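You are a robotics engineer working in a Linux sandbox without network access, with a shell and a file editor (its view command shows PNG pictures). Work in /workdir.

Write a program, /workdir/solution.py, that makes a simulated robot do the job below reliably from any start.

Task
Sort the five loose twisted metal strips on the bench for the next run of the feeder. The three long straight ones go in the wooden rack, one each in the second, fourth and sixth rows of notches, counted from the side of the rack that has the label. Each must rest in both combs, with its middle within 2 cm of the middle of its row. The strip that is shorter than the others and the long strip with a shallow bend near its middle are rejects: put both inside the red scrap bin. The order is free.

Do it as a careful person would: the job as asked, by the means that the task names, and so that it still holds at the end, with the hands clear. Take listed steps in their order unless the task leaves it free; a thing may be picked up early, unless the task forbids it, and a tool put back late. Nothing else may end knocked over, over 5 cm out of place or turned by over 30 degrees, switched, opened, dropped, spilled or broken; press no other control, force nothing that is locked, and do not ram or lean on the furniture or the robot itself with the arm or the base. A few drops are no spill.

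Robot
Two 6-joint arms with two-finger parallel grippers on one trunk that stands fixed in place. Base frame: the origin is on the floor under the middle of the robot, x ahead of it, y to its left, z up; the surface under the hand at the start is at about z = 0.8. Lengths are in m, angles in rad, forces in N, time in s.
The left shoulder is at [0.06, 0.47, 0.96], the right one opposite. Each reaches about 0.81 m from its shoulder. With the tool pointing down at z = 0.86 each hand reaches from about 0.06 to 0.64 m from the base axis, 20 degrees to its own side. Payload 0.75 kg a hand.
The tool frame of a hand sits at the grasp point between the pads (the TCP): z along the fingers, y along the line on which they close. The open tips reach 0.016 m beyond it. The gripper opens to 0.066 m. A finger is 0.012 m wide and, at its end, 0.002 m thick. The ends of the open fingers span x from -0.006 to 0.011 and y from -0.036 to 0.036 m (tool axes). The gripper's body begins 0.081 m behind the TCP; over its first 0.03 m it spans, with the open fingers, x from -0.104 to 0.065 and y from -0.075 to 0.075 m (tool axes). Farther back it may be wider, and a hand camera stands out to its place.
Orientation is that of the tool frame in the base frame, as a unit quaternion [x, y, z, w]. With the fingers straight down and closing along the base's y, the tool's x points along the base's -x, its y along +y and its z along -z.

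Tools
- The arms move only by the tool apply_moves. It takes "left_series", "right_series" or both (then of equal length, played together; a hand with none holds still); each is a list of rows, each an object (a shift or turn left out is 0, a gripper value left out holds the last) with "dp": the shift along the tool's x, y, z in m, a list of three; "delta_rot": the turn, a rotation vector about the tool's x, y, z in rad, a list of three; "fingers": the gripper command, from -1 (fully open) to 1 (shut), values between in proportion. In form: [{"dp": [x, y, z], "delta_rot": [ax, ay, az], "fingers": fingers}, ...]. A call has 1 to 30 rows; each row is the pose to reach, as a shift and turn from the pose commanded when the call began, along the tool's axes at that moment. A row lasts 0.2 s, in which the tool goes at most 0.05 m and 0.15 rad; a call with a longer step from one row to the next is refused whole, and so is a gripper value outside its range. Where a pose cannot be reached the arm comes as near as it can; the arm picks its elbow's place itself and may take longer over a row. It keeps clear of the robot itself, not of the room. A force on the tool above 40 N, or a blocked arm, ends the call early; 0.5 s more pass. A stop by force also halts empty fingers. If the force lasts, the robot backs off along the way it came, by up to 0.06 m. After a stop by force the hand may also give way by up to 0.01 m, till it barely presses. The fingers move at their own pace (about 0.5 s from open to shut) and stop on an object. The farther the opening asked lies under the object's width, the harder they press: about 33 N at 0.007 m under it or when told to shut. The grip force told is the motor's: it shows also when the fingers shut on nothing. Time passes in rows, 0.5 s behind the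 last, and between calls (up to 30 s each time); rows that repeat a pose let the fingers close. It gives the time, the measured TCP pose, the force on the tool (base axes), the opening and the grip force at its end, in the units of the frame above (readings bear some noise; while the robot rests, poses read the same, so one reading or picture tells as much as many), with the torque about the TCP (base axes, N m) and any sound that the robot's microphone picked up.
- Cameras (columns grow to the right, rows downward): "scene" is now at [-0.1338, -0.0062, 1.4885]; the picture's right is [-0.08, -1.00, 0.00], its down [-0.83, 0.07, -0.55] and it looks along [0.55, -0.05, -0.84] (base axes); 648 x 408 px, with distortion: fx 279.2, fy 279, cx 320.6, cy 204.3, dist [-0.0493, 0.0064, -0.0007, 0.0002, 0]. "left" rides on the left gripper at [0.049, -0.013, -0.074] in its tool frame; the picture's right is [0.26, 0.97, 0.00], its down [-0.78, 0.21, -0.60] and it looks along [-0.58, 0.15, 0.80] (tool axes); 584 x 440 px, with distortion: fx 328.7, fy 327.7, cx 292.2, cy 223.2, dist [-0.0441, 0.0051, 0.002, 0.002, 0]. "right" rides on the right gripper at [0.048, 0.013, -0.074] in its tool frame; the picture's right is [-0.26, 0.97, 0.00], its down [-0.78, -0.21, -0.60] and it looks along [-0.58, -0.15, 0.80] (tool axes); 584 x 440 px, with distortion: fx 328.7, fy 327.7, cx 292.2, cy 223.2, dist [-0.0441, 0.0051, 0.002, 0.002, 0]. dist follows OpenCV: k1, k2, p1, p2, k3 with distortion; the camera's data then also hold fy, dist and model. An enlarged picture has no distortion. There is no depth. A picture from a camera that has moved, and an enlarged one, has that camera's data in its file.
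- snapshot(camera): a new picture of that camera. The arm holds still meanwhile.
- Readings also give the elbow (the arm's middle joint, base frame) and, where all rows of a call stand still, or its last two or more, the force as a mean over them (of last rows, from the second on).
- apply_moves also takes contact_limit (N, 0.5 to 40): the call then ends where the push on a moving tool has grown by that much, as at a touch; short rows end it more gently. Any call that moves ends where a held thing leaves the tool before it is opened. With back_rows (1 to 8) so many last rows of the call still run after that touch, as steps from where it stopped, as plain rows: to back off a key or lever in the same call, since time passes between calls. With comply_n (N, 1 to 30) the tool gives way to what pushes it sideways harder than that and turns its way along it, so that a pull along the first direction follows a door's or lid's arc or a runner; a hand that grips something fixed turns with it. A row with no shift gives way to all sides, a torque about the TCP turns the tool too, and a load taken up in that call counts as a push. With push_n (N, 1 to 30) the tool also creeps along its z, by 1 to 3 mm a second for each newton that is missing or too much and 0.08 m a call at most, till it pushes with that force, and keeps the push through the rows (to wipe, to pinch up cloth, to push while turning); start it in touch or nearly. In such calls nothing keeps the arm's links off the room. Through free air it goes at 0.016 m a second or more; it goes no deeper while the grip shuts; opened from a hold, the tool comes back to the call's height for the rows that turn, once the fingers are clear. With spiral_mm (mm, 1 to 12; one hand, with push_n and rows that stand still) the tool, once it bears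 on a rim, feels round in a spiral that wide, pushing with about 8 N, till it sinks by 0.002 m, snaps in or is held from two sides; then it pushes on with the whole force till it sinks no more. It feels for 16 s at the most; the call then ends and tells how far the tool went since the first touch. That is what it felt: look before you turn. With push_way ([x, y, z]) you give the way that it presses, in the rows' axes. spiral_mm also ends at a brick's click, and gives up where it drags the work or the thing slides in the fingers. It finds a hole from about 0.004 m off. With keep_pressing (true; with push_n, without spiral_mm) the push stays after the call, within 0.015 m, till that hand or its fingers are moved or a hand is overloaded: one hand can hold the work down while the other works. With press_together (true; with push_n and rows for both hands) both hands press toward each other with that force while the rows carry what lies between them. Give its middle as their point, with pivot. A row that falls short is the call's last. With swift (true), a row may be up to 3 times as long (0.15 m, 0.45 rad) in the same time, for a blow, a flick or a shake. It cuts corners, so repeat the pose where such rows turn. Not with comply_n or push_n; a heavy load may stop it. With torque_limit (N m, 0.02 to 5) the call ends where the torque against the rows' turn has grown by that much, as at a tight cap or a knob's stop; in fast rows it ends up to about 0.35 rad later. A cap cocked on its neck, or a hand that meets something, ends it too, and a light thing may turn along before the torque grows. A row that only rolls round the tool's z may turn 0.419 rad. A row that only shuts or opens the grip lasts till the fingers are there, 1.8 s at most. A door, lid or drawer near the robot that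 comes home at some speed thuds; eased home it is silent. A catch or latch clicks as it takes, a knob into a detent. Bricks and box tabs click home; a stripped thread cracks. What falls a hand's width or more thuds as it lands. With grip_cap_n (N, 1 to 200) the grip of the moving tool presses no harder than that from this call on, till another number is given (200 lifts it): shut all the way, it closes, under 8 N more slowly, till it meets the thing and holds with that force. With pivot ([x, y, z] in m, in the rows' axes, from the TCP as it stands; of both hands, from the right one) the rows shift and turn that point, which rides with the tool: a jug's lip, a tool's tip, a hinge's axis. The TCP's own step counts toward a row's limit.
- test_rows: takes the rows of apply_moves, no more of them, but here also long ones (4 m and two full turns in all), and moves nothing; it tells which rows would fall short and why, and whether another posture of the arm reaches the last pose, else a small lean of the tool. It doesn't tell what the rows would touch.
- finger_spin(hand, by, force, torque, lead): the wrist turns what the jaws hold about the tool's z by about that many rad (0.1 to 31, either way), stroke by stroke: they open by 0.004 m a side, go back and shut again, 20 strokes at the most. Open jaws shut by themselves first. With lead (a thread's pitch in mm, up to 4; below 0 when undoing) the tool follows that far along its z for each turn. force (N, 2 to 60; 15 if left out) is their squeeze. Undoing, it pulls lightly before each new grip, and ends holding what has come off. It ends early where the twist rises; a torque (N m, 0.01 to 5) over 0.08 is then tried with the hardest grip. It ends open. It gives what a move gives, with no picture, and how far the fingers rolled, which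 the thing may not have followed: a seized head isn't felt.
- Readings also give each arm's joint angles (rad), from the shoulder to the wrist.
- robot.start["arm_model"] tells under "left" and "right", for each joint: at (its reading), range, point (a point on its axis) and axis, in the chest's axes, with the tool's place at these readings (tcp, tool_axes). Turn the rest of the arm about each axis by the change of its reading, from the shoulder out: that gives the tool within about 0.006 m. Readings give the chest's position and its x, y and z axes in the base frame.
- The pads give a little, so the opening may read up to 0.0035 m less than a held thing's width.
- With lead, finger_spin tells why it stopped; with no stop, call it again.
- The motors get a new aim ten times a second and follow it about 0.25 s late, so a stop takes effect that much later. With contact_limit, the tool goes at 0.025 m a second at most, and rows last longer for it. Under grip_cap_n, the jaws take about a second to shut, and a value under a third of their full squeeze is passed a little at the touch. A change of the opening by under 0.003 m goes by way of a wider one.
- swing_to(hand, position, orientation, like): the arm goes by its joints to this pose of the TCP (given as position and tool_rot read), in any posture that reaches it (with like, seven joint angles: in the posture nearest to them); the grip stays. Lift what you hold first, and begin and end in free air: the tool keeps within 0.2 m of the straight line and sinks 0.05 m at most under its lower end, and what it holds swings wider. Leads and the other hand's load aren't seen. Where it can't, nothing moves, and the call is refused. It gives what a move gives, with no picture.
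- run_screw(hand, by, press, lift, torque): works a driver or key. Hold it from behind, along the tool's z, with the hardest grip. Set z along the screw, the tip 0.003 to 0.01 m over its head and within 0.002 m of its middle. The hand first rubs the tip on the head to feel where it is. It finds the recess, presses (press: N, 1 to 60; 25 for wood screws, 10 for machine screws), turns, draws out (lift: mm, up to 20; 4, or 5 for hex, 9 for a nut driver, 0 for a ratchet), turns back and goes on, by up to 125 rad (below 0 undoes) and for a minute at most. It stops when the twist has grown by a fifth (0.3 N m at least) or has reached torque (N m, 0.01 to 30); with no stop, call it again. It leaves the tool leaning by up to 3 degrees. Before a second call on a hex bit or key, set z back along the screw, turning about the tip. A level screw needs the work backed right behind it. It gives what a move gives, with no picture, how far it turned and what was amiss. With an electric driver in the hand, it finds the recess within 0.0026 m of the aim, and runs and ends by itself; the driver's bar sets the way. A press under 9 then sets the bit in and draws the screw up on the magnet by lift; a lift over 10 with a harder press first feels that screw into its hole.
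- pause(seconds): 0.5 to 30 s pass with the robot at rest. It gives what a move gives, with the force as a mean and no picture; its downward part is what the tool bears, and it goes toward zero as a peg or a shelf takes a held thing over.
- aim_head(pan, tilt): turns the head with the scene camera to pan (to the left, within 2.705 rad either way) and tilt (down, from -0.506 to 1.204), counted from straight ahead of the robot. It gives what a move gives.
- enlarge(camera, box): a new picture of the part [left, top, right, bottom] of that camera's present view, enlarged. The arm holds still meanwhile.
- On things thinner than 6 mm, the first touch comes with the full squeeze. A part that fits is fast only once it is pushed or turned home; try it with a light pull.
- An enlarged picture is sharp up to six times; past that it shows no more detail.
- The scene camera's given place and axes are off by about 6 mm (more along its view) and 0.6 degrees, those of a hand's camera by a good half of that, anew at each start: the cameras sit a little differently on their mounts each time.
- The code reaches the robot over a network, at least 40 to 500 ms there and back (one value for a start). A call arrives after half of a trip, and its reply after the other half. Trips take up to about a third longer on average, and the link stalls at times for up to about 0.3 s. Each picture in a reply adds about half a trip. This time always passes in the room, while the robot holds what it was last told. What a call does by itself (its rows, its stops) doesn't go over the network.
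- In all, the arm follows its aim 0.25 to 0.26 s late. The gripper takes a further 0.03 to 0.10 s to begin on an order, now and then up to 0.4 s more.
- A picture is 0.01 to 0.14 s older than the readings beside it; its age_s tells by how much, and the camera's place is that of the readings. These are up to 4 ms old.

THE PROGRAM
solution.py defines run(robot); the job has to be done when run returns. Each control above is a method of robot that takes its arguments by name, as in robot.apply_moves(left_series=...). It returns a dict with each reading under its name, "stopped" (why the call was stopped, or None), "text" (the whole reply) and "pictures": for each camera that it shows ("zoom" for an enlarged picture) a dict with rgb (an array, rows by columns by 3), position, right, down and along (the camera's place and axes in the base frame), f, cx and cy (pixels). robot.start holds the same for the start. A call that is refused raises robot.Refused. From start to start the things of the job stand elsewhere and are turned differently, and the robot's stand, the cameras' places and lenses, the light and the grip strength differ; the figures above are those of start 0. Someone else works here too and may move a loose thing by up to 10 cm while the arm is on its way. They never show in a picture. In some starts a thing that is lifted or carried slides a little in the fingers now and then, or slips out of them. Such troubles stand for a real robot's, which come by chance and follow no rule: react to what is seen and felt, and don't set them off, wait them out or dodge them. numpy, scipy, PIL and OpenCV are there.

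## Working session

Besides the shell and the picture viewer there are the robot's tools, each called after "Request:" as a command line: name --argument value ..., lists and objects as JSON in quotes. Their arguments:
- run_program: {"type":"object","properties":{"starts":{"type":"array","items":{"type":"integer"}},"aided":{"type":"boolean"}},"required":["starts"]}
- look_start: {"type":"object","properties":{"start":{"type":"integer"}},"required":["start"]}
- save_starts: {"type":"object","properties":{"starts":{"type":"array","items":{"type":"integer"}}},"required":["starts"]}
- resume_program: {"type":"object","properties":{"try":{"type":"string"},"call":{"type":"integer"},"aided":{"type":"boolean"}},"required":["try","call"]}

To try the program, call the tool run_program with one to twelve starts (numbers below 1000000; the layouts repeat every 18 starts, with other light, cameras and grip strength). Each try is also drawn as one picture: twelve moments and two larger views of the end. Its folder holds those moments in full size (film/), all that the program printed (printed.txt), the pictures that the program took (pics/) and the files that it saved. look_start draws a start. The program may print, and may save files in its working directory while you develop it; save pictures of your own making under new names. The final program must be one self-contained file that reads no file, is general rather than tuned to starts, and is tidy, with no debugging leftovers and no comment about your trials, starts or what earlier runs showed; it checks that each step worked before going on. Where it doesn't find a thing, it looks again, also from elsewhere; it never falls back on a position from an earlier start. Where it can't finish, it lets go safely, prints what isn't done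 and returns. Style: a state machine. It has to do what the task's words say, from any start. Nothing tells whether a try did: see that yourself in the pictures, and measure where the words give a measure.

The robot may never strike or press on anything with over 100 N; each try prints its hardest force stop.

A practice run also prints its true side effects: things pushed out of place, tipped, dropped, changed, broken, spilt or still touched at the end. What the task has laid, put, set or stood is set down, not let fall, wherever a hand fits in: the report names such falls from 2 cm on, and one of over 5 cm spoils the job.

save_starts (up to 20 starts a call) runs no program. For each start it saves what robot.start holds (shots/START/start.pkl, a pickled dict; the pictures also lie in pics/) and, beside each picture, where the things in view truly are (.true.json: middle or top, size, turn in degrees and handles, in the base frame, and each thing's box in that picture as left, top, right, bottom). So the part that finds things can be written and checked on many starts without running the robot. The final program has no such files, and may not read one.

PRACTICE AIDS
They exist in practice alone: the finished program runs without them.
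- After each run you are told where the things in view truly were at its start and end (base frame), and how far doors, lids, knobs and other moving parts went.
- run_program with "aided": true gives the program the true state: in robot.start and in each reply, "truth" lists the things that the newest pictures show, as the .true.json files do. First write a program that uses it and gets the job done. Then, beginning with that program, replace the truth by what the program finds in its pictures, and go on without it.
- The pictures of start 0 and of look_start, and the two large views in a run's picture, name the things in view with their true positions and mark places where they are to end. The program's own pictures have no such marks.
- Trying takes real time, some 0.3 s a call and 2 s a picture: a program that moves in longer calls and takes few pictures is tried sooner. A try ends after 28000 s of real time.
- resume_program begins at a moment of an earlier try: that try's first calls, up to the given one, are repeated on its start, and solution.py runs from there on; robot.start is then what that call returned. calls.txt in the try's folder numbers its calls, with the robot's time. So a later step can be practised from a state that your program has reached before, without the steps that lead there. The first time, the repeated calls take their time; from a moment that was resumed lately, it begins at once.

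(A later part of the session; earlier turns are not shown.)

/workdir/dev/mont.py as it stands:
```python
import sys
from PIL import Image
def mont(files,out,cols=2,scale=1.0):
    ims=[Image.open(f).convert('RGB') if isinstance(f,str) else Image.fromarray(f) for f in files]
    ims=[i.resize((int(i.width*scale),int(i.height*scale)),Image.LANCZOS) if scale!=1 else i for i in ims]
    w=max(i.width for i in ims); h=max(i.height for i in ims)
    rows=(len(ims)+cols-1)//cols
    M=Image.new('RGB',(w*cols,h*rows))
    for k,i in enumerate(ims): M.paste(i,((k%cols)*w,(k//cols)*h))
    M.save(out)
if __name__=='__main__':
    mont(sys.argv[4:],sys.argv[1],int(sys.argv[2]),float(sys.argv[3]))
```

Request:
run_program --starts '[1,3,7]' --aided true

```text
start 1: the program ran to its end; ended at 123 s after 98 calls; force stops 0; side effects: none; picture: runs/003_start1/film.png
truly, at the start (base frame, m): twisted metal strip middle [0.443, -0.334, 0.809], turned -90.0 degrees; sixth rack groove top [0.64, -0.28, 0.824], turned -90.0 degrees; twisted metal strip middle [0.338, -0.329, 0.809], turned -90.0 degrees; fourth rack groove top [0.58, -0.28, 0.824], turned -90.0 degrees; twisted metal strip middle [0.231, -0.327, 0.809], turned -90.0 degrees; second rack groove top [0.52, -0.28, 0.824], turned -90.0 degrees; short twisted strip middle [0.262, 0.222, 0.809], turned 95.0 degrees; red scrap bin middle [0.522, 0.084, 0.862], turned -170.0 degrees; bent twisted strip middle [0.379, 0.12, 0.809], turned -90.0 degrees; second tube brush tuft middle [0.471, 0.402, 0.814], slid to -0.0 (shut 0.0, open 0.002); first tube brush tuft middle [0.479, 0.402, 0.814], slid to -0.0 (shut 0.0, open 0.002); red emergency stop middle [0.628, 0.458, 0.892], slid to 0.0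 (shut 0.0, open 0.008); third tube brush tuft middle [0.471, 0.402, 0.806], slid to -0.0 (shut 0.0, open 0.002); fourth tube brush tuft middle [0.479, 0.402, 0.806], slid to -0.0 (shut 0.0, open 0.002); black lift switch middle [0.628, 0.525, 0.876], turned to 0.0 degrees (shut 0.0, open 60.0); brass push rod middle [0.524, 0.55, 0.81], turned -89.0 degrees
truly, at the end (base frame, m): twisted metal strip middle [0.443, -0.334, 0.809], turned -90.0 degrees; sixth rack groove top [0.64, -0.28, 0.824], turned -90.0 degrees; twisted metal strip middle [0.338, -0.329, 0.809], turned -90.0 degrees; fourth rack groove top [0.58, -0.28, 0.824], turned -90.0 degrees; twisted metal strip middle [0.231, -0.327, 0.809], turned -90.0 degrees; second rack groove top [0.52, -0.28, 0.824], turned -90.0 degrees; short twisted strip middle [0.262, 0.222, 0.809], turned 95.0 degrees; red scrap bin middle [0.522, 0.084, 0.862], turned -170.0 degrees; bent twisted strip middle [0.379, 0.12, 0.809], turned -90.0 degrees; second tube brush tuft middle [0.471, 0.402, 0.814], slid to -0.0 (shut 0.0, open 0.002); first tube brush tuft middle [0.479, 0.402, 0.814], slid to -0.0 (shut 0.0, open 0.002); red emergency stop middle [0.628, 0.458, 0.892], slid to 0.0 (shut 0.0, open 0.008); third tube brush tuft middle [0.471, 0.402, 0.806], slid to -0.0 (shut 0.0, open 0.002); fourth tube brush tuft middle [0.479, 0.402, 0.806], slid to -0.0 (shut 0.0, open 0.002); black lift switch middle [0.628, 0.525, 0.876], turned to 0.0 degrees (shut 0.0, open 60.0); brass push rod middle [0.524, 0.55, 0.81], turned -89.0 degrees
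truly, parts that move: second tube brush tuft slides from 0 (shut) to 2 (open) mm: -0 at the start, -0 to -0 on the way, -0 at the end; first tube brush tuft slides from 0 (shut) to 2 (open) mm: -0 at the start, -0 to -0 on the way, -0 at the end; red emergency stop slides from 0 (shut) to 8 (open) mm: 0 at the start, 0 to 0 on the way, 0 at the end; third tube brush tuft slides from 0 (shut) to 2 (open) mm: -0 at the start, -0 to -0 on the way, -0 at the end; fourth tube brush tuft slides from 0 (shut) to 2 (open) mm: -0 at the start, -0 to -0 on the way, -0 at the end; black lift switch turns from 0 (shut) to 60 (open) degrees: 0 at the start, 0 to 0 on the way, 0 at the end
t 95.5 cmd [ 0.59 -0.28  0.88] err mm [-1.5  1.3  0.8] rot deg [0.27 0.   0.24] F [-15.5, -6.0, -0.1] w 0.01 0.0 None []
right t 96.7 cmd [ 0.588 -0.28   0.88 ] err mm [0.7 1.2 0.7] rot deg [0.27 0.   0.24] F [1.6, 0.6, 3.1] w 0.01 0.1 None []
right t 97.9 cmd [ 0.586 -0.28   0.88 ] err mm [ 1.6  0.4 -1.4] rot deg [0.14 0.18 0.12] F [6.8, 2.2, 2.7] w 0.01 0.0 None []
right t 99.1 cmd [ 0.584 -0.28   0.88 ] err mm [ 0.6 -0.8 -5.1] rot deg [-0.08  0.59 -0.02] F [10.0, 3.8, 0.9] w 0.01 0.1 None []
right t 100.3 cmd [ 0.582 -0.28   0.88 ] err mm [ 0.9 -1.1 -7.2] rot deg [-0.18  0.85  0.04] F [12.3, 4.7, 0.6] w 0.01 0.1 None []
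right t 101.5 cmd [ 0.58 -0.28  0.88] err mm [ 1.  -1.4 -9.6] rot deg [-0.33  1.   -0.01] F [13.8, 5.7, -0.4] w 0.01 0.1 None []
right t 102.7 cmd [ 0.578 -0.28   0.88 ] err mm [  0.4  -1.9 -12.8] rot deg [-0.51  1.34  0.03] F [15.5, 7.1, -3.0] w 0.01 0.1 None []
right t 103.9 cmd [ 0.576 -0.28   0.88 ] err mm [ -0.9  -2.  -14.8] rot deg [-0.61  1.59  0.09] F [17.2, 6.8, -3.9] w 0.01 0.1 None []
right t 105.3 cmd [ 0.576 -0.278  0.88 ] err mm [ -1.5  -2.4 -14.7] rot deg [-0.53  1.51  0.11] F [7.0, 2.7, -4.6] w 0.01 0.1 None []
right t 106.5 cmd [ 0.576 -0.276  0.88 ] err mm [ -2.1  -2.3 -14.3] rot deg [-0.53  1.36  0.11] F [2.8, 0.3, -4.9] w 0.01 0.1 None []
right t 107.7 cmd [ 0.576 -0.274  0.88 ] err mm [ -2.8  -2.6 -13.7] rot deg [-0.48  1.42  0.21] F [-1.0, -0.8, -5.3] w 0.01 0.0 None []
right t 108.9 cmd [ 0.576 -0.272  0.88 ] err mm [ -2.3  -1.9 -11.8] rot deg [-0.35  1.18  0.07] F [-5.8, -4.1, -4.8] w 0.01 0.1 None []
right t 110.1 cmd [ 0.576 -0.274  0.88 ] err mm [ -2.1   0.2 -11.4] rot deg [-0.35  1.18  0.07] F [-1.7, -0.7, -3.6] w 0.01 0.1 None []
right t 111.3 cmd [ 0.576 -0.276  0.88 ] err mm [ -1.4   1.3 -10.9] rot deg [-0.4   1.18  0.23] F [1.5, 1.6, -1.9] w 0.01 0.1 None []
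right t 112.5 cmd [ 0.576 -0.278  0.88 ] err mm [ -1.    1.9 -10.5] rot deg [-0.35  1.18  0.07] F [11.9, 5.7, -2.3] w 0.01 0.1 None []
right t 113.7 cmd [ 0.576 -0.28   0.88 ] err mm [ -0.3   1.2 -11.1] rot deg [-0.35  1.18  0.07] F [13.5, 7.5, -1.8] w 0.01 0.2 None []
right t 114.9 cmd [ 0.576 -0.282  0.88 ] err mm [ -0.2   0.5 -12.5] rot deg [-0.43  1.26  0.05] F [11.7, 6.4, -2.9] w 0.01 0.1 None []
right t 118.1 cmd [ 0.3 -0.2  1.1] err mm [ 2.4 -2.1 -8.2] rot deg [-1.38  0.73 -0.16] F [0.5, -1.1, -8.0] w 0.0658 0.1 None []
right t 122.5 cmd [ 0.3 -0.2  1.1] err mm [ 1.1  0.5 -6. ] rot deg [-1.03  0.46  0.46] F [0.3, 0.4, -4.4] w 0.0101 0.0 None []

start 3: the program ran to its end; ended at 116 s after 98 calls; force stops 0; side effects: none; picture: runs/003_start3/film.png
truly, at the start (base frame, m): twisted metal strip middle [0.46, -0.38, 0.809], turned -90.0 degrees; sixth rack groove top [0.69, -0.33, 0.824], turned -90.0 degrees; twisted metal strip middle [0.39, -0.375, 0.809], turned -90.0 degrees; fourth rack groove top [0.63, -0.33, 0.824], turned -90.0 degrees; twisted metal strip middle [0.257, -0.338, 0.809], turned -90.0 degrees; second rack groove top [0.57, -0.33, 0.824], turned -90.0 degrees; short twisted strip middle [0.31, 0.093, 0.809], turned -96.0 degrees; red scrap bin middle [0.57, 0.07, 0.862], turned 0.0 degrees; bent twisted strip middle [0.408, 0.078, 0.809], turned -98.0 degrees; second tube brush tuft middle [0.521, 0.352, 0.814], slid to -0.0 (shut 0.0, open 0.002); first tube brush tuft middle [0.529, 0.352, 0.814], slid to -0.0 (shut 0.0, open 0.002); third tube brush tuft middle [0.521, 0.352, 0.806], slid to -0.0 (shut 0.0, open 0.002); brass push rod middle [0.574, 0.5, 0.81], turned -89.0 degrees; red emergency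 stop middle [0.678, 0.408, 0.892], slid to 0.0 (shut 0.0, open 0.008); black lift switch middle [0.678, 0.475, 0.876], turned to 0.0 degrees (shut 0.0, open 60.0); green feed button middle [0.678, 0.54, 0.87], slid to -0.0 (shut 0.0, open 0.005)
truly, at the end (base frame, m): twisted metal strip middle [0.46, -0.38, 0.809], turned -90.0 degrees; sixth rack groove top [0.69, -0.33, 0.824], turned -90.0 degrees; twisted metal strip middle [0.39, -0.375, 0.809], turned -90.0 degrees; fourth rack groove top [0.63, -0.33, 0.824], turned -90.0 degrees; twisted metal strip middle [0.257, -0.338, 0.809], turned -90.0 degrees; short twisted strip middle [0.31, 0.093, 0.809], turned -96.0 degrees; red scrap bin middle [0.57, 0.07, 0.862], turned 0.0 degrees; bent twisted strip middle [0.408, 0.078, 0.809], turned -98.0 degrees; second tube brush tuft middle [0.521, 0.352, 0.814], slid to -0.0 (shut 0.0, open 0.002); first tube brush tuft middle [0.529, 0.352, 0.814], slid to -0.0 (shut 0.0, open 0.002); third tube brush tuft middle [0.521, 0.352, 0.806], slid to -0.0 (shut 0.0, open 0.002); brass push rod middle [0.574, 0.5, 0.81], turned -89.0 degrees; red emergency stop middle [0.678, 0.408, 0.892], slid to 0.0 (shut 0.0, open 0.008); black lift switch middle [0.678, 0.475, 0.876], turned to 0.0 degrees (shut 0.0, open 60.0); green feed button middle [0.678, 0.54, 0.87], slid to -0.0 (shut 0.0, open 0.005); tube brush middle [0.525, 0.542, 0.81], turned -90.0 degrees
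truly, parts that move: second tube brush tuft slides from 0 (shut) to 2 (open) mm: -0 at the start, -0 to -0 on the way, -0 at the end; first tube brush tuft slides from 0 (shut) to 2 (open) mm: -0 at the start, -0 to -0 on the way, -0 at the end; third tube brush tuft slides from 0 (shut) to 2 (open) mm: -0 at the start, -0 to -0 on the way, -0 at the end; red emergency stop slides from 0 (shut) to 8 (open) mm: 0 at the start, 0 to 0 on the way, 0 at the end; black lift switch turns from 0 (shut) to 60 (open) degrees: 0 at the start, 0 to 0 on the way, 0 at the end; green feed button slides from 0 (shut) to 5 (open) mm: -0 at the start, -0 to -0 on the way, -0 at the end
-0.1  0.4] rot deg [-0.36  0.16  0.07] F [-18.4, -4.3, 0.0] w 0.0093 0.1 None []
right t 90.6 cmd [ 0.638 -0.33   0.88 ] err mm [ 0.7 -0.2  0.3] rot deg [-0.36  0.16  0.07] F [3.8, 1.5, 3.2] w 0.0093 0.1 None []
right t 91.8 cmd [ 0.636 -0.33   0.88 ] err mm [ 0.7 -0.7 -3.1] rot deg [-0.33  0.49 -0.01] F [10.2, 2.3, 2.9] w 0.0093 0.1 None []
right t 92.9 cmd [ 0.634 -0.33   0.88 ] err mm [ 1.2 -1.1 -5.2] rot deg [-0.43  0.75  0.05] F [10.1, 2.9, 1.5] w 0.0093 0.1 None []
right t 94.0 cmd [ 0.632 -0.33   0.88 ] err mm [ 0.3 -1.2 -9.1] rot deg [-0.51  1.18  0.03] F [13.4, 4.1, -0.7] w 0.0093 0.1 None []
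right t 95.2 cmd [ 0.63 -0.33  0.88] err mm [ -0.2  -1.8 -12.3] rot deg [-0.59  1.42  0.01] F [15.8, 4.4, -1.4] w 0.0093 0.0 None []
right t 96.4 cmd [ 0.628 -0.33   0.88 ] err mm [ -0.3  -2.7 -15.9] rot deg [-0.67  1.85 -0.01] F [18.2, 4.8, -2.4] w 0.0093 0.0 None []
right t 97.5 cmd [ 0.626 -0.33   0.88 ] err mm [ -0.9  -2.  -18.3] rot deg [-0.82  2.01 -0.05] F [19.5, 5.1, -3.4] w 0.0093 0.1 None []
right t 98.7 cmd [ 0.626 -0.328  0.88 ] err mm [ -1.2  -3.  -17.9] rot deg [-0.82  2.01 -0.05] F [18.0, 3.9, -4.0] w 0.0093 0.0 None []
right t 99.8 cmd [ 0.626 -0.326  0.88 ] err mm [ -1.6  -2.7 -17.7] rot deg [-0.75  1.93 -0.03] F [8.3, 1.2, -5.0] w 0.0093 0.0 None []
right t 100.9 cmd [ 0.626 -0.324  0.88 ] err mm [ -2.1  -2.9 -17.3] rot deg [-0.67  1.85 -0.01] F [6.1, 0.8, -5.0] w 0.0093 0.0 None []
right t 102.0 cmd [ 0.626 -0.322  0.88 ] err mm [ -2.4  -2.8 -17. ] rot deg [-0.67  1.69 -0.01] F [7.7, 1.1, -5.1] w 0.0093 0.1 None []
right t 103.2 cmd [ 0.626 -0.324  0.88 ] err mm [ -2.3  -1.3 -16.5] rot deg [-0.77  1.75  0.05] F [6.0, 3.2, -4.3] w 0.0093 0.0 None []
right t 104.3 cmd [ 0.626 -0.326  0.88 ] err mm [ -2.1  -0.3 -16.6] rot deg [-0.85  1.67  0.03] F [17.1, 6.1, -3.1] w 0.0093 0.0 None []
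right t 105.5 cmd [ 0.626 -0.328  0.88 ] err mm [ -2.1   0.5 -16.6] rot deg [-0.85  1.83  0.03] F [18.2, 6.2, -3.7] w 0.0093 0.1 None []
right t 106.6 cmd [ 0.626 -0.33   0.88 ] err mm [ -2.7  -0.3 -17.3] rot deg [-0.82  2.01 -0.05] F [15.1, 5.9, -3.8] w 0.0093 0.0 None []
right t 107.8 cmd [ 0.626 -0.332  0.88 ] err mm [ -2.5  -0.3 -18. ] rot deg [-0.87  2.01  0.1 ] F [14.7, 5.4, -5.1] w 0.0093 0.1 None []
right t 111.1 cmd [ 0.3 -0.2  1.1] err mm [  4.2   3.2 -10.3] rot deg [-1.7   0.24  0.16] F [0.0, -0.8, -7.2] w 0.0659 0.1 None []
right t 115.4 cmd [ 0.3 -0.2  1.1] err mm [ 1.6  2.2 -7.6] rot deg [-1.26  0.11  0.23] F [10.4, 11.3, 7.0] w 0.0102 0.0 None []

start 7: the program ran to its end; ended at 101 s after 98 calls; force stops 0; side effects: none; picture: runs/003_start7/film.png
truly, at the start (base frame, m): twisted metal strip middle [0.449, -0.336, 0.809], turned -90.0 degrees; sixth rack groove top [0.69, -0.28, 0.824], turned -90.0 degrees; twisted metal strip middle [0.373, -0.327, 0.809], turned -90.0 degrees; fourth rack groove top [0.63, -0.28, 0.824], turned -90.0 degrees; twisted metal strip middle [0.278, -0.298, 0.809], turned -90.0 degrees; second rack groove top [0.57, -0.28, 0.824], turned -90.0 degrees; short twisted strip middle [0.313, 0.136, 0.809], turned 67.0 degrees; red scrap bin middle [0.57, 0.12, 0.862], turned 0.0 degrees; bent twisted strip middle [0.428, 0.144, 0.809], turned 86.0 degrees; second tube brush tuft middle [0.521, 0.402, 0.814], slid to -0.0 (shut 0.0, open 0.002); first tube brush tuft middle [0.529, 0.402, 0.814], slid to -0.0 (shut 0.0, open 0.002); third tube brush tuft middle [0.521, 0.402, 0.806], slid to -0.0 (shut 0.0, open 0.002)
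truly, at the end (base frame, m): twisted metal strip middle [0.449, -0.336, 0.809], turned -90.0 degrees; sixth rack groove top [0.69, -0.28, 0.824], turned -90.0 degrees; twisted metal strip middle [0.373, -0.327, 0.809], turned -90.0 degrees; fourth rack groove top [0.63, -0.28, 0.824], turned -90.0 degrees; twisted metal strip middle [0.278, -0.298, 0.809], turned -90.0 degrees; second rack groove top [0.57, -0.28, 0.824], turned -90.0 degrees; short twisted strip middle [0.313, 0.136, 0.809], turned 67.0 degrees; red scrap bin middle [0.57, 0.12, 0.862], turned 0.0 degrees; bent twisted strip middle [0.428, 0.144, 0.809], turned 86.0 degrees; second tube brush tuft middle [0.521, 0.402, 0.814], slid to -0.0 (shut 0.0, open 0.002); first tube brush tuft middle [0.529, 0.402, 0.814], slid to -0.0 (shut 0.0, open 0.002); third tube brush tuft middle [0.521, 0.402, 0.806], slid to -0.0 (shut 0.0, open 0.002); wooden strip rack middle [0.615, -0.28, 0.816], turned -90.0 degrees
truly, parts that move: second tube brush tuft slides from 0 (shut) to 2 (open) mm: -0 at the start, -0 to -0 on the way, -0 at the end; first tube brush tuft slides from 0 (shut) to 2 (open) mm: -0 at the start, -0 to -0 on the way, -0 at the end; third tube brush tuft slides from 0 (shut) to 2 (open) mm: -0 at the start, -0 to -0 on the way, -0 at the end; black pusher bar slides from 0 (shut) to 68 (open) mm: 0 at the start, 0 to 0 on the way, 0 at the end
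 [-2.4  1.5  0.4] rot deg [ 0.59  0.24 -0.01] F [-17.9, -7.3, 0.1] w 0.0102 0.0 None []
right t 78.5 cmd [ 0.638 -0.28   0.88 ] err mm [-0.2  1.5  0.1] rot deg [ 0.59  0.24 -0.01] F [0.3, 0.1, 3.4] w 0.0102 0.1 None []
right t 79.5 cmd [ 0.636 -0.28   0.88 ] err mm [-0.1  0.8 -2.5] rot deg [ 0.43  0.59 -0.05] F [7.1, 2.9, 3.5] w 0.0102 0.0 None []
right t 80.5 cmd [ 0.634 -0.28   0.88 ] err mm [ 0.1  0.7 -5.6] rot deg [ 0.36  0.83 -0.07] F [9.8, 2.5, 2.9] w 0.0102 0.2 None []
right t 81.5 cmd [ 0.632 -0.28   0.88 ] err mm [ -0.5  -0.1 -10.1] rot deg [ 0.28  1.1  -0.09] F [12.3, 4.4, 0.3] w 0.0102 0.1 None []
right t 82.5 cmd [ 0.63 -0.28  0.88] err mm [ -0.9  -0.5 -13. ] rot deg [ 0.1   1.44 -0.06] F [14.9, 4.8, -0.1] w 0.0102 0.0 None []
right t 83.4 cmd [ 0.628 -0.28   0.88 ] err mm [ -1.2  -0.9 -16.6] rot deg [-0.14  1.83 -0.12] F [17.0, 6.9, -2.1] w 0.0102 0.1 None []
right t 84.4 cmd [ 0.626 -0.28   0.88 ] err mm [ -2.3  -0.3 -20.3] rot deg [-0.33  2.18 -0.01] F [20.8, 7.7, -3.3] w 0.0102 0.1 None []
right t 85.4 cmd [ 0.626 -0.278  0.88 ] err mm [ -2.5  -0.7 -19.7] rot deg [-0.26  2.1   0.02] F [15.7, 5.2, -5.1] w 0.0102 0.1 None []
right t 86.4 cmd [ 0.626 -0.276  0.88 ] err mm [ -3.4  -0.9 -19.6] rot deg [-0.16  2.01 -0.04] F [6.8, 2.4, -5.0] w 0.0102 0.1 None []
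right t 87.4 cmd [ 0.626 -0.274  0.88 ] err mm [ -4.3  -0.7 -19.3] rot deg [-0.26  2.1   0.02] F [-2.9, -1.9, -6.9] w 0.0102 0.0 None []
right t 88.4 cmd [ 0.626 -0.272  0.88 ] err mm [ -3.5  -1.  -17.6] rot deg [-0.08  1.77 -0.02] F [-4.1, -2.8, -5.5] w 0.0102 0.0 None []
right t 89.4 cmd [ 0.626 -0.274  0.88 ] err mm [ -3.4   1.1 -17.2] rot deg [-0.08  1.77 -0.02] F [2.8, 1.3, -5.1] w 0.0102 0.1 None []
right t 90.4 cmd [ 0.626 -0.276  0.88 ] err mm [ -3.1   1.7 -16.9] rot deg [-0.06  1.75 -0.1 ] F [6.7, 2.8, -3.9] w 0.0102 0.0 None []
right t 91.4 cmd [ 0.626 -0.278  0.88 ] err mm [ -2.5   1.7 -16.8] rot deg [-0.14  1.83 -0.12] F [13.7, 6.1, -3.1] w 0.0102 0.0 None []
right t 92.4 cmd [ 0.626 -0.28   0.88 ] err mm [ -1.9   1.8 -17.7] rot deg [-0.14  1.83 -0.12] F [15.8, 7.9, -3.6] w 0.0102 0.0 None []
right t 93.4 cmd [ 0.626 -0.282  0.88 ] err mm [ -2.5   2.2 -18.7] rot deg [-0.23  1.93 -0.06] F [17.4, 7.9, -3.1] w 0.0102 0.0 None []
right t 96.6 cmd [ 0.3 -0.2  1.1] err mm [  3.5   1.5 -11.3] rot deg [-1.13  0.81  0.32] F [2.0, 2.0, -7.8] w 0.0661 0.1 None []
right t 100.6 cmd [ 0.3 -0.2  1.1] err mm [ 2.   1.3 -7.9] rot deg [-1.03  0.69  0.23] F [2.0, 1.9, -4.7] w 0.0101 0.1 None []
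```

```bash
cd /workdir; cut -c7-130 runs/003_start7/printed.txt | sed -e 's/err mm//;s/rot deg//;s/ w .*//' | sed -n '7,54p'; cat > dev/g3.py <<'EOF'
import sys; sys.path.insert(0,'dev')
from base import *
from mont import mont
log=pickle.load(open('runs/003_start3/log.pkl','rb'))
P=[list(r['pictures'].values())[0]['rgb'] for t,r in log]
mont([P[-4],P[-3],P[-2],P[-1],P[3],P[9]],'pics/a.png')
EOF
python3 dev/g3.py
```

```text
t 18.8 cmd [ 0.57  -0.38   0.944]  [-1.4  0.5 -0.6]  [ 0.65  0.32 -0.  ] F [-20.4, -4.1, -3.5]
t 21.0 cmd [ 0.57  -0.28   0.944]  [  0.1  -0.7 -18.9]  [-0.09  2.18  0.07] F [16.7, 6.8, -2.2]
t 22.9 cmd [ 0.63  -0.28   0.944]  [-0.3  1.2  0.5]  [0.64 0.26 0.42] F [-3.6, -0.9, 3.8]
t 24.9 cmd [ 0.69  -0.28   0.944]  [-0.4  0.9 -0.8]  [ 0.61  0.26 -0.09] F [-28.1, -10.1, -4.4]
t 26.8 cmd [ 0.69  -0.28   0.884]  [-0.5  1.2  3. ]  [0.75 0.08 0.03] F [3.9, 0.5, 6.1]
t 28.8 cmd [ 0.63  -0.28   0.884]  [ -3.5  -0.2 -23.4]  [-0.21  2.42 -0.14] F [17.7, 6.4, -6.3]
t 30.7 cmd [ 0.57  -0.28   0.884]  [ -1.9  -0.9 -16.5]  [-0.27  2.01 -0.24] F [16.2, 7.5, -4.7]
t 32.6 cmd [ 0.63  -0.28   0.884]  [-1.8  2.5  1.8]  [ 0.59  0.24 -0.01] F [-19.1, -6.2, -0.1]
t 34.2 cmd [ 0.63  -0.28   0.884]  [-0.3  2.6 -1.4]  [0.61 0.48 0.07] F [6.6, 2.9, 2.8]
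t 35.8 cmd [ 0.63  -0.28   0.884]  [-0.9  0.1  1.2]  [ 0.38  0.18 -0.15] F [-17.6, -8.0, 0.3]
t 37.3 cmd [ 0.63  -0.28   0.884]  [-0.7  0.3  1.2]  [0.52 0.27 0.07] F [-13.4, -6.4, 1.6]
t 38.9 cmd [ 0.63  -0.28   0.884]  [-0.9  2.2 -5.2]  [ 0.14  0.57 -0.21] F [8.6, 4.7, 1.9]
t 40.4 cmd [ 0.63  -0.28   0.884]  [-1.7 -0.1  1.4]  [0.55 0.21 0.24] F [-18.0, -8.4, 0.5]
t 41.9 cmd [ 0.63  -0.28   0.884]  [ -1.6   1.3 -10.7]  [-0.19  1.26 -0.22] F [12.8, 6.5, -0.8]
t 43.5 cmd [ 0.63  -0.28   0.884]  [ -3.1   1.6 -21.8]  [-0.21  2.3  -0.05] F [19.7, 7.8, -4.6]
t 45.0 cmd [ 0.63  -0.28   0.884]  [ -3.2  -0.4 -13. ]  [ 0.18  1.51 -0.04] F [-7.0, -4.0, -4.7]
t 46.8 cmd [ 0.63  -0.28   0.884]  [-2.   1.9  1.3]  [0.48 0.3  0.08] F [-20.9, -7.4, -0.8]
t 48.7 cmd [ 0.57  -0.28   0.884]  [-0.4  1.8  1.6]  [ 0.32  0.16 -0.16] F [-22.7, -7.6, -2.7]
t 51.1 cmd [ 0.63  -0.28   0.884]  [ -2.6  -1.  -22.9]  [-0.31  2.36 -0.08] F [21.6, 8.9, -4.5]

t 52.4 cmd [ 0.63  -0.28   0.884]  [ -2.8  -1.  -22.6]  [-0.31  2.36 -0.08] F [19.3, 7.1, -4.5]
t 53.4 cmd [ 0.63  -0.28   0.884]  [ -2.8  -0.9 -22.4]  [-0.31  2.36 -0.08] F [18.8, 7.1, -4.1]
t 54.4 cmd [ 0.63  -0.28   0.884]  [ -2.8  -0.7 -22.1]  [-0.26  2.26  0.02] F [16.7, 5.8, -4.6]
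t 55.4 cmd [ 0.63  -0.28   0.886]  [ -2.9  -0.3 -23.8]  [-0.18  2.18  0.04] F [12.1, 4.6, -6.5]
t 56.4 cmd [ 0.63  -0.28   0.888]  [ -3.6  -0.3 -25.3]  [-0.26  2.42  0.02] F [5.3, 1.3, -8.5]
t 57.4 cmd [ 0.63 -0.28  0.89]  [ -4.   -0.8 -25.7]  [-0.39  2.44 -0.1 ] F [4.6, 0.4, -8.5]
t 58.4 cmd [ 0.63  -0.28   0.892]  [ -4.4  -0.8 -25.6]  [-0.27  2.52 -0.24] F [3.8, 1.4, -9.4]
t 59.4 cmd [ 0.63  -0.28   0.894]  [ -4.6  -0.6 -26.3]  [-0.39  2.44 -0.1 ] F [2.8, 1.3, -8.4]
t 60.4 cmd [ 0.63  -0.28   0.896]  [ -4.6  -0.8 -26.3]  [-0.39  2.6  -0.1 ] F [0.8, 0.2, -9.2]
t 61.4 cmd [ 0.63  -0.28   0.898]  [ -4.5  -0.7 -26.4]  [-0.39  2.6  -0.1 ] F [1.9, 0.9, -9.2]
t 62.4 cmd [ 0.63 -0.28  0.9 ]  [ -3.7  -0.6 -25.9]  [-0.47  2.52 -0.13] F [1.2, 0.5, -8.7]
t 63.4 cmd [ 0.63  -0.28   0.898]  [ -3.3  -0.2 -23.2]  [-0.29  2.34 -0.16] F [1.1, 0.4, -7.3]
t 64.4 cmd [ 0.63  -0.28   0.896]  [ -2.8   0.2 -20.2]  [-0.21  2.26 -0.14] F [14.3, 6.0, -3.2]
t 65.4 cmd [ 0.63  -0.28   0.894]  [ -2.    0.7 -17.9]  [-0.08  1.93 -0.02] F [18.5, 7.9, -1.7]
t 66.4 cmd [ 0.63  -0.28   0.892]  [ -1.6   0.8 -15.6]  [-0.    1.69 -0.  ] F [16.6, 7.2, -0.6]
t 67.4 cmd [ 0.63 -0.28  0.89]  [ -2.2   0.7 -14.7]  [-0.    1.69 -0.  ] F [13.7, 6.0, -1.9]
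t 68.4 cmd [ 0.63  -0.28   0.888]  [ -1.3   1.  -12.1]  [ 0.18  1.51 -0.04] F [12.9, 4.5, 0.2]
t 69.4 cmd [ 0.63  -0.28   0.886]  [ -1.6   0.6 -11.3]  [0.08 1.42 0.02] F [9.5, 3.8, -0.1]
t 70.4 cmd [ 0.63  -0.28   0.884]  [-1.1  0.8 -9.5]  [0.16 1.18 0.04] F [12.1, 4.3, 0.2]
t 71.4 cmd [ 0.63  -0.28   0.882]  [-1.1  1.  -7.3]  [ 0.26  1.08 -0.02] F [7.4, 3.7, 1.6]
t 72.4 cmd [ 0.63 -0.28  0.88]  [-0.9  1.  -6.2]  [ 0.26  0.93 -0.02] F [10.1, 3.6, 1.4]
t 73.4 cmd [ 0.632 -0.28   0.88 ]  [-2.9  1.1 -6.2]  [ 0.26  0.93 -0.02] F [-6.5, -2.4, -0.6]
t 74.4 cmd [ 0.634 -0.28   0.88 ]  [-2.6  2.1 -2.7]  [ 0.51  0.51 -0.03] F [-16.3, -7.1, -1.6]
t 75.4 cmd [ 0.636 -0.28   0.88 ]  [-3.4  2.6 -0.8]  [0.49 0.34 0.05] F [-17.1, -6.8, -0.1]
t 76.4 cmd [ 0.638 -0.28   0.88 ]  [-2.8  2.6  0.5]  [ 0.59  0.24 -0.01] F [-18.0, -6.7, 0.5]
t 77.4 cmd [ 0.64 -0.28  0.88]  [-2.4  1.5  0.4]  [ 0.59  0.24 -0.01] F [-17.9, -7.3, 0.1]
t 78.5 cmd [ 0.638 -0.28   0.88 ]  [-0.2  1.5  0.1]  [ 0.59  0.24 -0.01] F [0.3, 0.1, 3.4]
t 79.5 cmd [ 0.636 -0.28   0.88 ]  [-0.1  0.8 -2.5]  [ 0.43  0.59 -0.05] F [7.1, 2.9, 3.5]
```

View /workdir/pics/a.png

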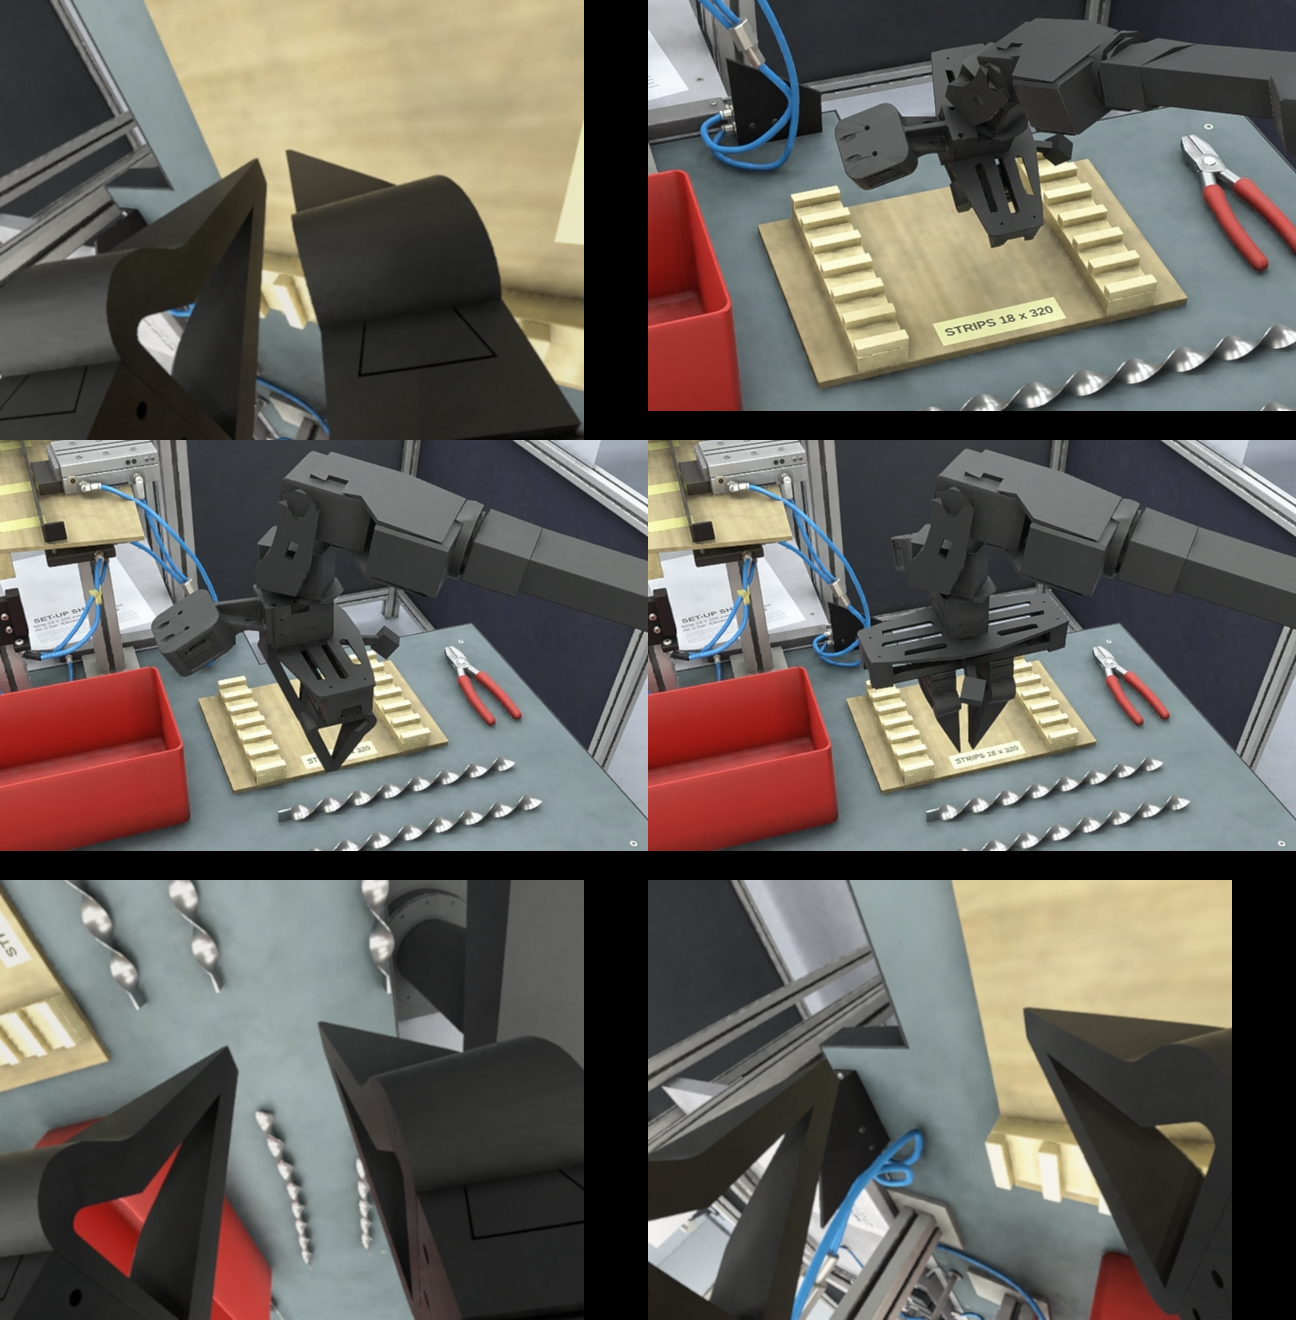

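```bash
cd /workdir; cat > dev/vis0.py <<'EOF'
import numpy as np, cv2, copy
from scipy.spatial.transform import Rotation as Rot
from scipy.ndimage import map_coordinates
def rot(v): return Rot.from_rotvec(v).as_matrix()
class View:
    def __init__(s,pic):
        s.rgb=pic['rgb'].astype(np.float32); s.pos=np.array(pic['position'],float)
        u,_,v=np.linalg.svd(np.column_stack([pic['right'],pic['down'],pic['along']])); s.R=u@v
        s.f=np.array([pic['f'],pic.get('fy',pic['f'])]); s.c=np.array([pic['cx'],pic['cy']]); s.dist=np.array(pic.get('dist',np.zeros(5)),float)
        s.h,s.w=s.rgb.shape[:2]
    def moved(s,x):
        v=copy.copy(s); v.pos=s.pos+x[:3]; v.R=rot(x[3:6])@s.R
        if len(x)>6: v.f=s.f*(1+x[6])
        return v
    def project(s,P):
        d=(np.asarray(P)-s.pos)@s.R; z=np.maximum(d[...,2],1e-3); x=np.clip(d[...,0]/z,-2,2); y=np.clip(d[...,1]/z,-2,2)
        k1,k2,p1,p2,_=s.dist; r2=x*x+y*y; k=1+k1*r2+k2*r2*r2
        return np.stack([x*k+2*p1*x*y+p2*(r2+2*x*x),y*k+p1*(r2+2*y*y)+2*p2*x*y],-1)*s.f+s.c
    def inside(s,q,m=3): return (q[...,0]>m)&(q[...,0]<s.w-1-m)&(q[...,1]>m)&(q[...,1]<s.h-1-m)
def sample(img,q): return map_coordinates(img,[q[...,1],q[...,0]],order=1,mode='nearest')
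def rect(cx,cy,z,hx,hy,step=0.005):
    P=[];T=[];N=[]
    for n,t,hn,ht in(((1,0),(0,1),hx,hy),((-1,0),(0,1),hx,hy),((0,1),(1,0),hy,hx),((0,-1),(1,0),hy,hx)):
        k=max(2,int(round(2*round(ht,3)/step)))
        for u in (np.arange(k)+.5)/k*2-1:
            P.append([cx+n[0]*hn+t[0]*ht*u,cy+n[1]*hn+t[1]*ht*u,z]);T.append([*t,0]);N.append([*n,0])
    return np.array(P),np.array(T,float),np.array(N,float)
G0=dict(bx=0.09,by=0.15,bz=0.008,cy=0.1,cw=0.02,tw=0.004,lx=-0.07,lhx=0.012,lhy=0.05)
def rack(g,cnt=G0):
    def R(cx,cy,z,hx,hy,hx0,hy0,step):
        P,T,N=rect(0,0,z,hx0,hy0,step); P[:,0]=P[:,0]*hx/hx0+cx; P[:,1]=P[:,1]*hy/hy0+cy; return P,T,N
    parts=[R(0,0,g['bz'],g['bx'],g['by'],.09,.15,0.005),R(g['lx'],0,g['bz'],g['lhx'],g['lhy'],.012,.05,0.005)]
    boxes=[]
    for y in(-g['cy'],g['cy']):
        boxes.append(([0,y,0.016],[0.09+g['tw'],g['cw'],0.008]))
        for k in range(-3,4):
            parts.append(R(0.03*k,y,0.033,g['tw'],g['cw'],.004,.02,0.005)); boxes.append(([0.03*k,y,0.028],[g['tw'],g['cw'],0.005]))
    return [np.vstack(a) for a in zip(*parts)],np.array(boxes)
def hidden(P,eye,boxes):
    d=eye-P; d=np.where(abs(d)<1e-9,1e-9,d)
    a=(boxes[None,:,0]-boxes[None,:,1]-P[:,None])/d[:,None]; b=(boxes[None,:,0]+boxes[None,:,1]-P[:,None])/d[:,None]
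    lo=np.minimum(a,b).max(2); hi=np.maximum(a,b).min(2)
    return ((hi>lo)&(hi>0.005)).any(1)
def normals(v,P,T,N):
    q=v.project(P); t=v.project(P+T*1e-3)-q; n=np.stack([t[:,1],-t[:,0]],1); n/=np.linalg.norm(n,axis=1)[:,None]+1e-9
    return q,n*np.sign(((v.project(P+N*1e-3)-q)*n).sum(1))[:,None]
def match(img,bad,q,n,rng):
    t=np.arange(-rng-1,rng+1.01,0.5); pts=q[:,None]+t[None,:,None]*n[:,None]
    pr=sample(img,pts); g=(pr[:,:-4]-pr[:,4:]); g[sample(bad,pts)[:,2:-2]>0.01]=0; t=t[2:-2]
    k=np.argmax(np.sqrt(np.maximum(g,0))*np.exp(-.5*(t/rng)**2),1); i=np.arange(len(q)); k=np.clip(k,1,len(t)-2)
    for _ in range(2):
        k=np.clip(k+np.where(g[i,k+1]>g[i,k],1,np.where(g[i,k-1]>g[i,k],-1,0)),1,len(t)-2)
    a,b,c=g[i,k-1],g[i,k],g[i,k+1]; ok=(b>=a)&(b>=c)&(b>5)
    return t[k]+0.5*np.clip(0.5*(a-c)/np.minimum(a-2*b+c,-1e-6),-1,1),ok*np.minimum(b/20,1)
def prep(v):
    img=cv2.GaussianBlur(v.rgb@np.float32([.45,.35,.2]),(0,0),0.7)
    r,g,b=[cv2.GaussianBlur(v.rgb[...,i],(0,0),1) for i in range(3)]
    dark=cv2.morphologyEx((img<75).astype(np.uint8),cv2.MORPH_OPEN,np.ones((7,7)))
    bad=cv2.dilate(dark,np.ones((7,7))).astype(np.float32)
    wood=((r+g)/2-b)>0.12*g
    bad=np.maximum(bad,1-cv2.dilate(wood.astype(np.uint8),np.ones((7,7))))
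    return img,bad
def fit(v0,O,g,sig,coarse=True):
    (P,T,N),boxes=rack(g); vis=~hidden(P,v0.pos-O,boxes); P=P+O
    img,bad=prep(v0); x=np.zeros(6)
    if coarse:
        b=cv2.GaussianBlur(img,(0,0),2.5); gx=cv2.Sobel(b,-1,1,0)/8; gy=cv2.Sobel(b,-1,0,1)/8; m=np.hypot(gx,gy); k=(bad<.5)/(m+2); gx*=k; gy*=k
        best=(-1,)
        sh=np.stack(np.meshgrid(np.arange(-60,61,3),np.arange(-60,61,3)),-1).reshape(-1,2)
        for a in np.radians(np.arange(-6,6.1,2)):
          for dz in (-0.015,0,0.015):
            x=np.r_[v0.R[:,2]*dz,v0.R[:,2]*a]; v=v0.moved(x); q,n=normals(v,P[vis],T[vis],N[vis]); ok=v.inside(q,-40); q=q[ok];n=n[ok]
            Q=np.int32(q[None]+sh[:,None]+.5); ins=v.inside(Q); X=np.clip(Q[...,0],0,v.w-1);Y=np.clip(Q[...,1],0,v.h-1)
            sc=(-(gx[Y,X]*n[:,0]+gy[Y,X]*n[:,1])*ins).sum(1); k=sc.argmax()
            if sc[k]>best[0]: best=(sc[k],x,sh[k])
        _,x,s=best; v=v0.moved(x); q,n=normals(v,P,T,N); off=n@s; w=vis*v.inside(q+s)*1.
    for it,rng in enumerate(([0] if coarse else [])+[10,8,6,5,4,3,3,2,2]):
        v=v0.moved(x); q,n=normals(v,P,T,N)
        if rng: off,w=match(img,bad,q,n,rng); w=w*v.inside(q)*~hidden(P-O,v.pos-O,boxes)
        J=np.stack([((v0.moved(x+e*1e-5).project(P)-q)*n).sum(1)/1e-5 for e in np.eye(6)],1); dx=np.zeros(6)
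        for _ in range(5):
            r=off-J@dx; W=w/(1+(r/max(.7,rng/4 if rng else 10))**2)
            H=J.T@(J*W[:,None])+np.diag(1/sig**2); dx=np.linalg.solve(H,J.T@(W*off)-x/sig**2)
        x=x+dx
    return x,dict(P=P,q=q+n*off[:,None],n=n,W=W,r=r,cov=np.linalg.inv(H))
EOF
cat > dev/g4.py <<'EOF'
import sys; sys.path.insert(0,'dev')
from vis0 import *
import pickle
from mont import mont
from scipy.optimize import least_squares
O={1:[0.565,-0.28,0.8],3:[0.615,-0.33,0.8],7:[0.615,-0.28,0.8]}
sig=np.r_[[0.015]*3,[0.06]*3]
g=dict(G0); V=[]
for s in O:
    log=pickle.load(open(f'runs/003_start{s}/log.pkl','rb'))
    for t,r in log:
        if t in('rack','a'): V.append([View(list(r['pictures'].values())[0]),np.array(O[s]),t,s])
for it in range(3):
    F=[fit(v,o,g,sig) for v,o,t,s in V]
    keys=list(g)
    def res(z):
        gg=dict(zip(keys,z)); P=rack(gg)[0][0]; out=[]
        for k,((v,o,t,s),(x,d)) in enumerate(zip(V,F)):
            xx=z[len(keys)+6*k:][:6]; m=d['W']>0.05
            xx=np.r_[xx,z[-1] if t=='a' else z[-2]]
            out+= [((v.moved(xx).project(P[m]+o)-d['q'][m])*d['n'][m]).sum(1)*np.sqrt(d['W'][m]),xx[:6]/sig]
        return np.concatenate(out)
    z=least_squares(res,np.r_[[g[k] for k in keys],np.concatenate([x for x,d in F]),0,0],x_scale=0.01,max_nfev=6).x
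    g=dict(zip(keys,z)); print({k:round(a*1000,1) for k,a in g.items()},z[-2:])
out=[]
for (v,o,t,s),(x,d) in zip(V,F):
    print(s,t,np.round(x[:3]*1000,1),np.round(np.degrees(x[3:]),2),round(d['W'].sum()),round(np.sqrt((d['W']*d['r']**2).sum()/d['W'].sum()),2))
    im=v.rgb.astype(np.uint8).copy()
    for q,w in zip(v.moved(x).project(d['P']),d['W']): cv2.circle(im,tuple(np.int32(q*16)),16,(255,0,0) if w>.3 else (0,0,255),-1,cv2.LINE_AA,4)
    out.append(im)
mont([out[0],out[1],out[6],out[9]],'pics/a.png')
EOF
time python3 dev/g4.py
```

```text
{'bx': np.float64(91.2), 'by': np.float64(149.8), 'bz': np.float64(8.3), 'cy': np.float64(100.0), 'cw': np.float64(20.0), 'tw': np.float64(4.5), 'lx': np.float64(-71.3), 'lhx': np.float64(12.2), 'lhy': np.float64(50.1)} [-0.00708563  0.00151981]
{'bx': np.float64(91.9), 'by': np.float64(149.8), 'bz': np.float64(8.3), 'cy': np.float64(100.0), 'cw': np.float64(20.0), 'tw': np.float64(4.9), 'lx': np.float64(-72.1), 'lhx': np.float64(12.3), 'lhy': np.float64(50.1)} [-6.53089859e-03  4.99274679e-05]
{'bx': np.float64(92.8), 'by': np.float64(149.7), 'bz': np.float64(8.4), 'cy': np.float64(100.1), 'cw': np.float64(20.0), 'tw': np.float64(5.0), 'lx': np.float64(-72.8), 'lhx': np.float64(12.4), 'lhy': np.float64(50.1)} [-0.00713732  0.0008287 ]
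1 rack [ 5.5  7.7 -2.9] [ 0.52 -0.46 -0.3 ] 244 0.24
1 a [ 3.9  2.1 -7.8] [2.12 0.73 0.18] 163 0.35
1 a [ 15.  -12.6 -11.9] [3.95 2.65 1.72] 118 0.45
1 a [ 7.5  0.8 -5.3] [ 0.92  1.08 -0.17] 63 0.28
1 a [ 12.4   6.2 -20.4] [2.71 2.1  0.24] 30 0.27
3 rack [-0.9  0.2 -1.9] [ 0.31  0.08 -0.32] 323 0.23
3 a [-4.6 -2.7  7.2] [ 0.28  0.67 -0.06] 239 0.22
3 a [-0.5 -1.6  0.5] [0.68 1.45 0.23] 121 0.35
3 a [-1.5  0.7 -2.3] [ 0.56  1.68 -0.22] 73 0.35
3 a [9.  0.8 6.4] [-0.18  6.03 -0.47] 40 0.3
7 rack [25.2 12.8 16.8] [-0.73  1.3  -0.39] 261 0.44
7 a [ 3.2  8.8 -1. ] [-3.28 -0.42  1.36] 243 0.25
7 a [14.5 -5.  -3.4] [-0.33  0.71  3.89] 109 0.5
7 a [ 9.5 13.4 -7. ] [-2.28 -0.3   2.14] 58 0.28
7 a [ 11.3  15.4 -16.2] [-1.12  0.47  1.61] 35 0.27
real	1m3.662s
user	1m3.087s
sys	0m1.053s
```

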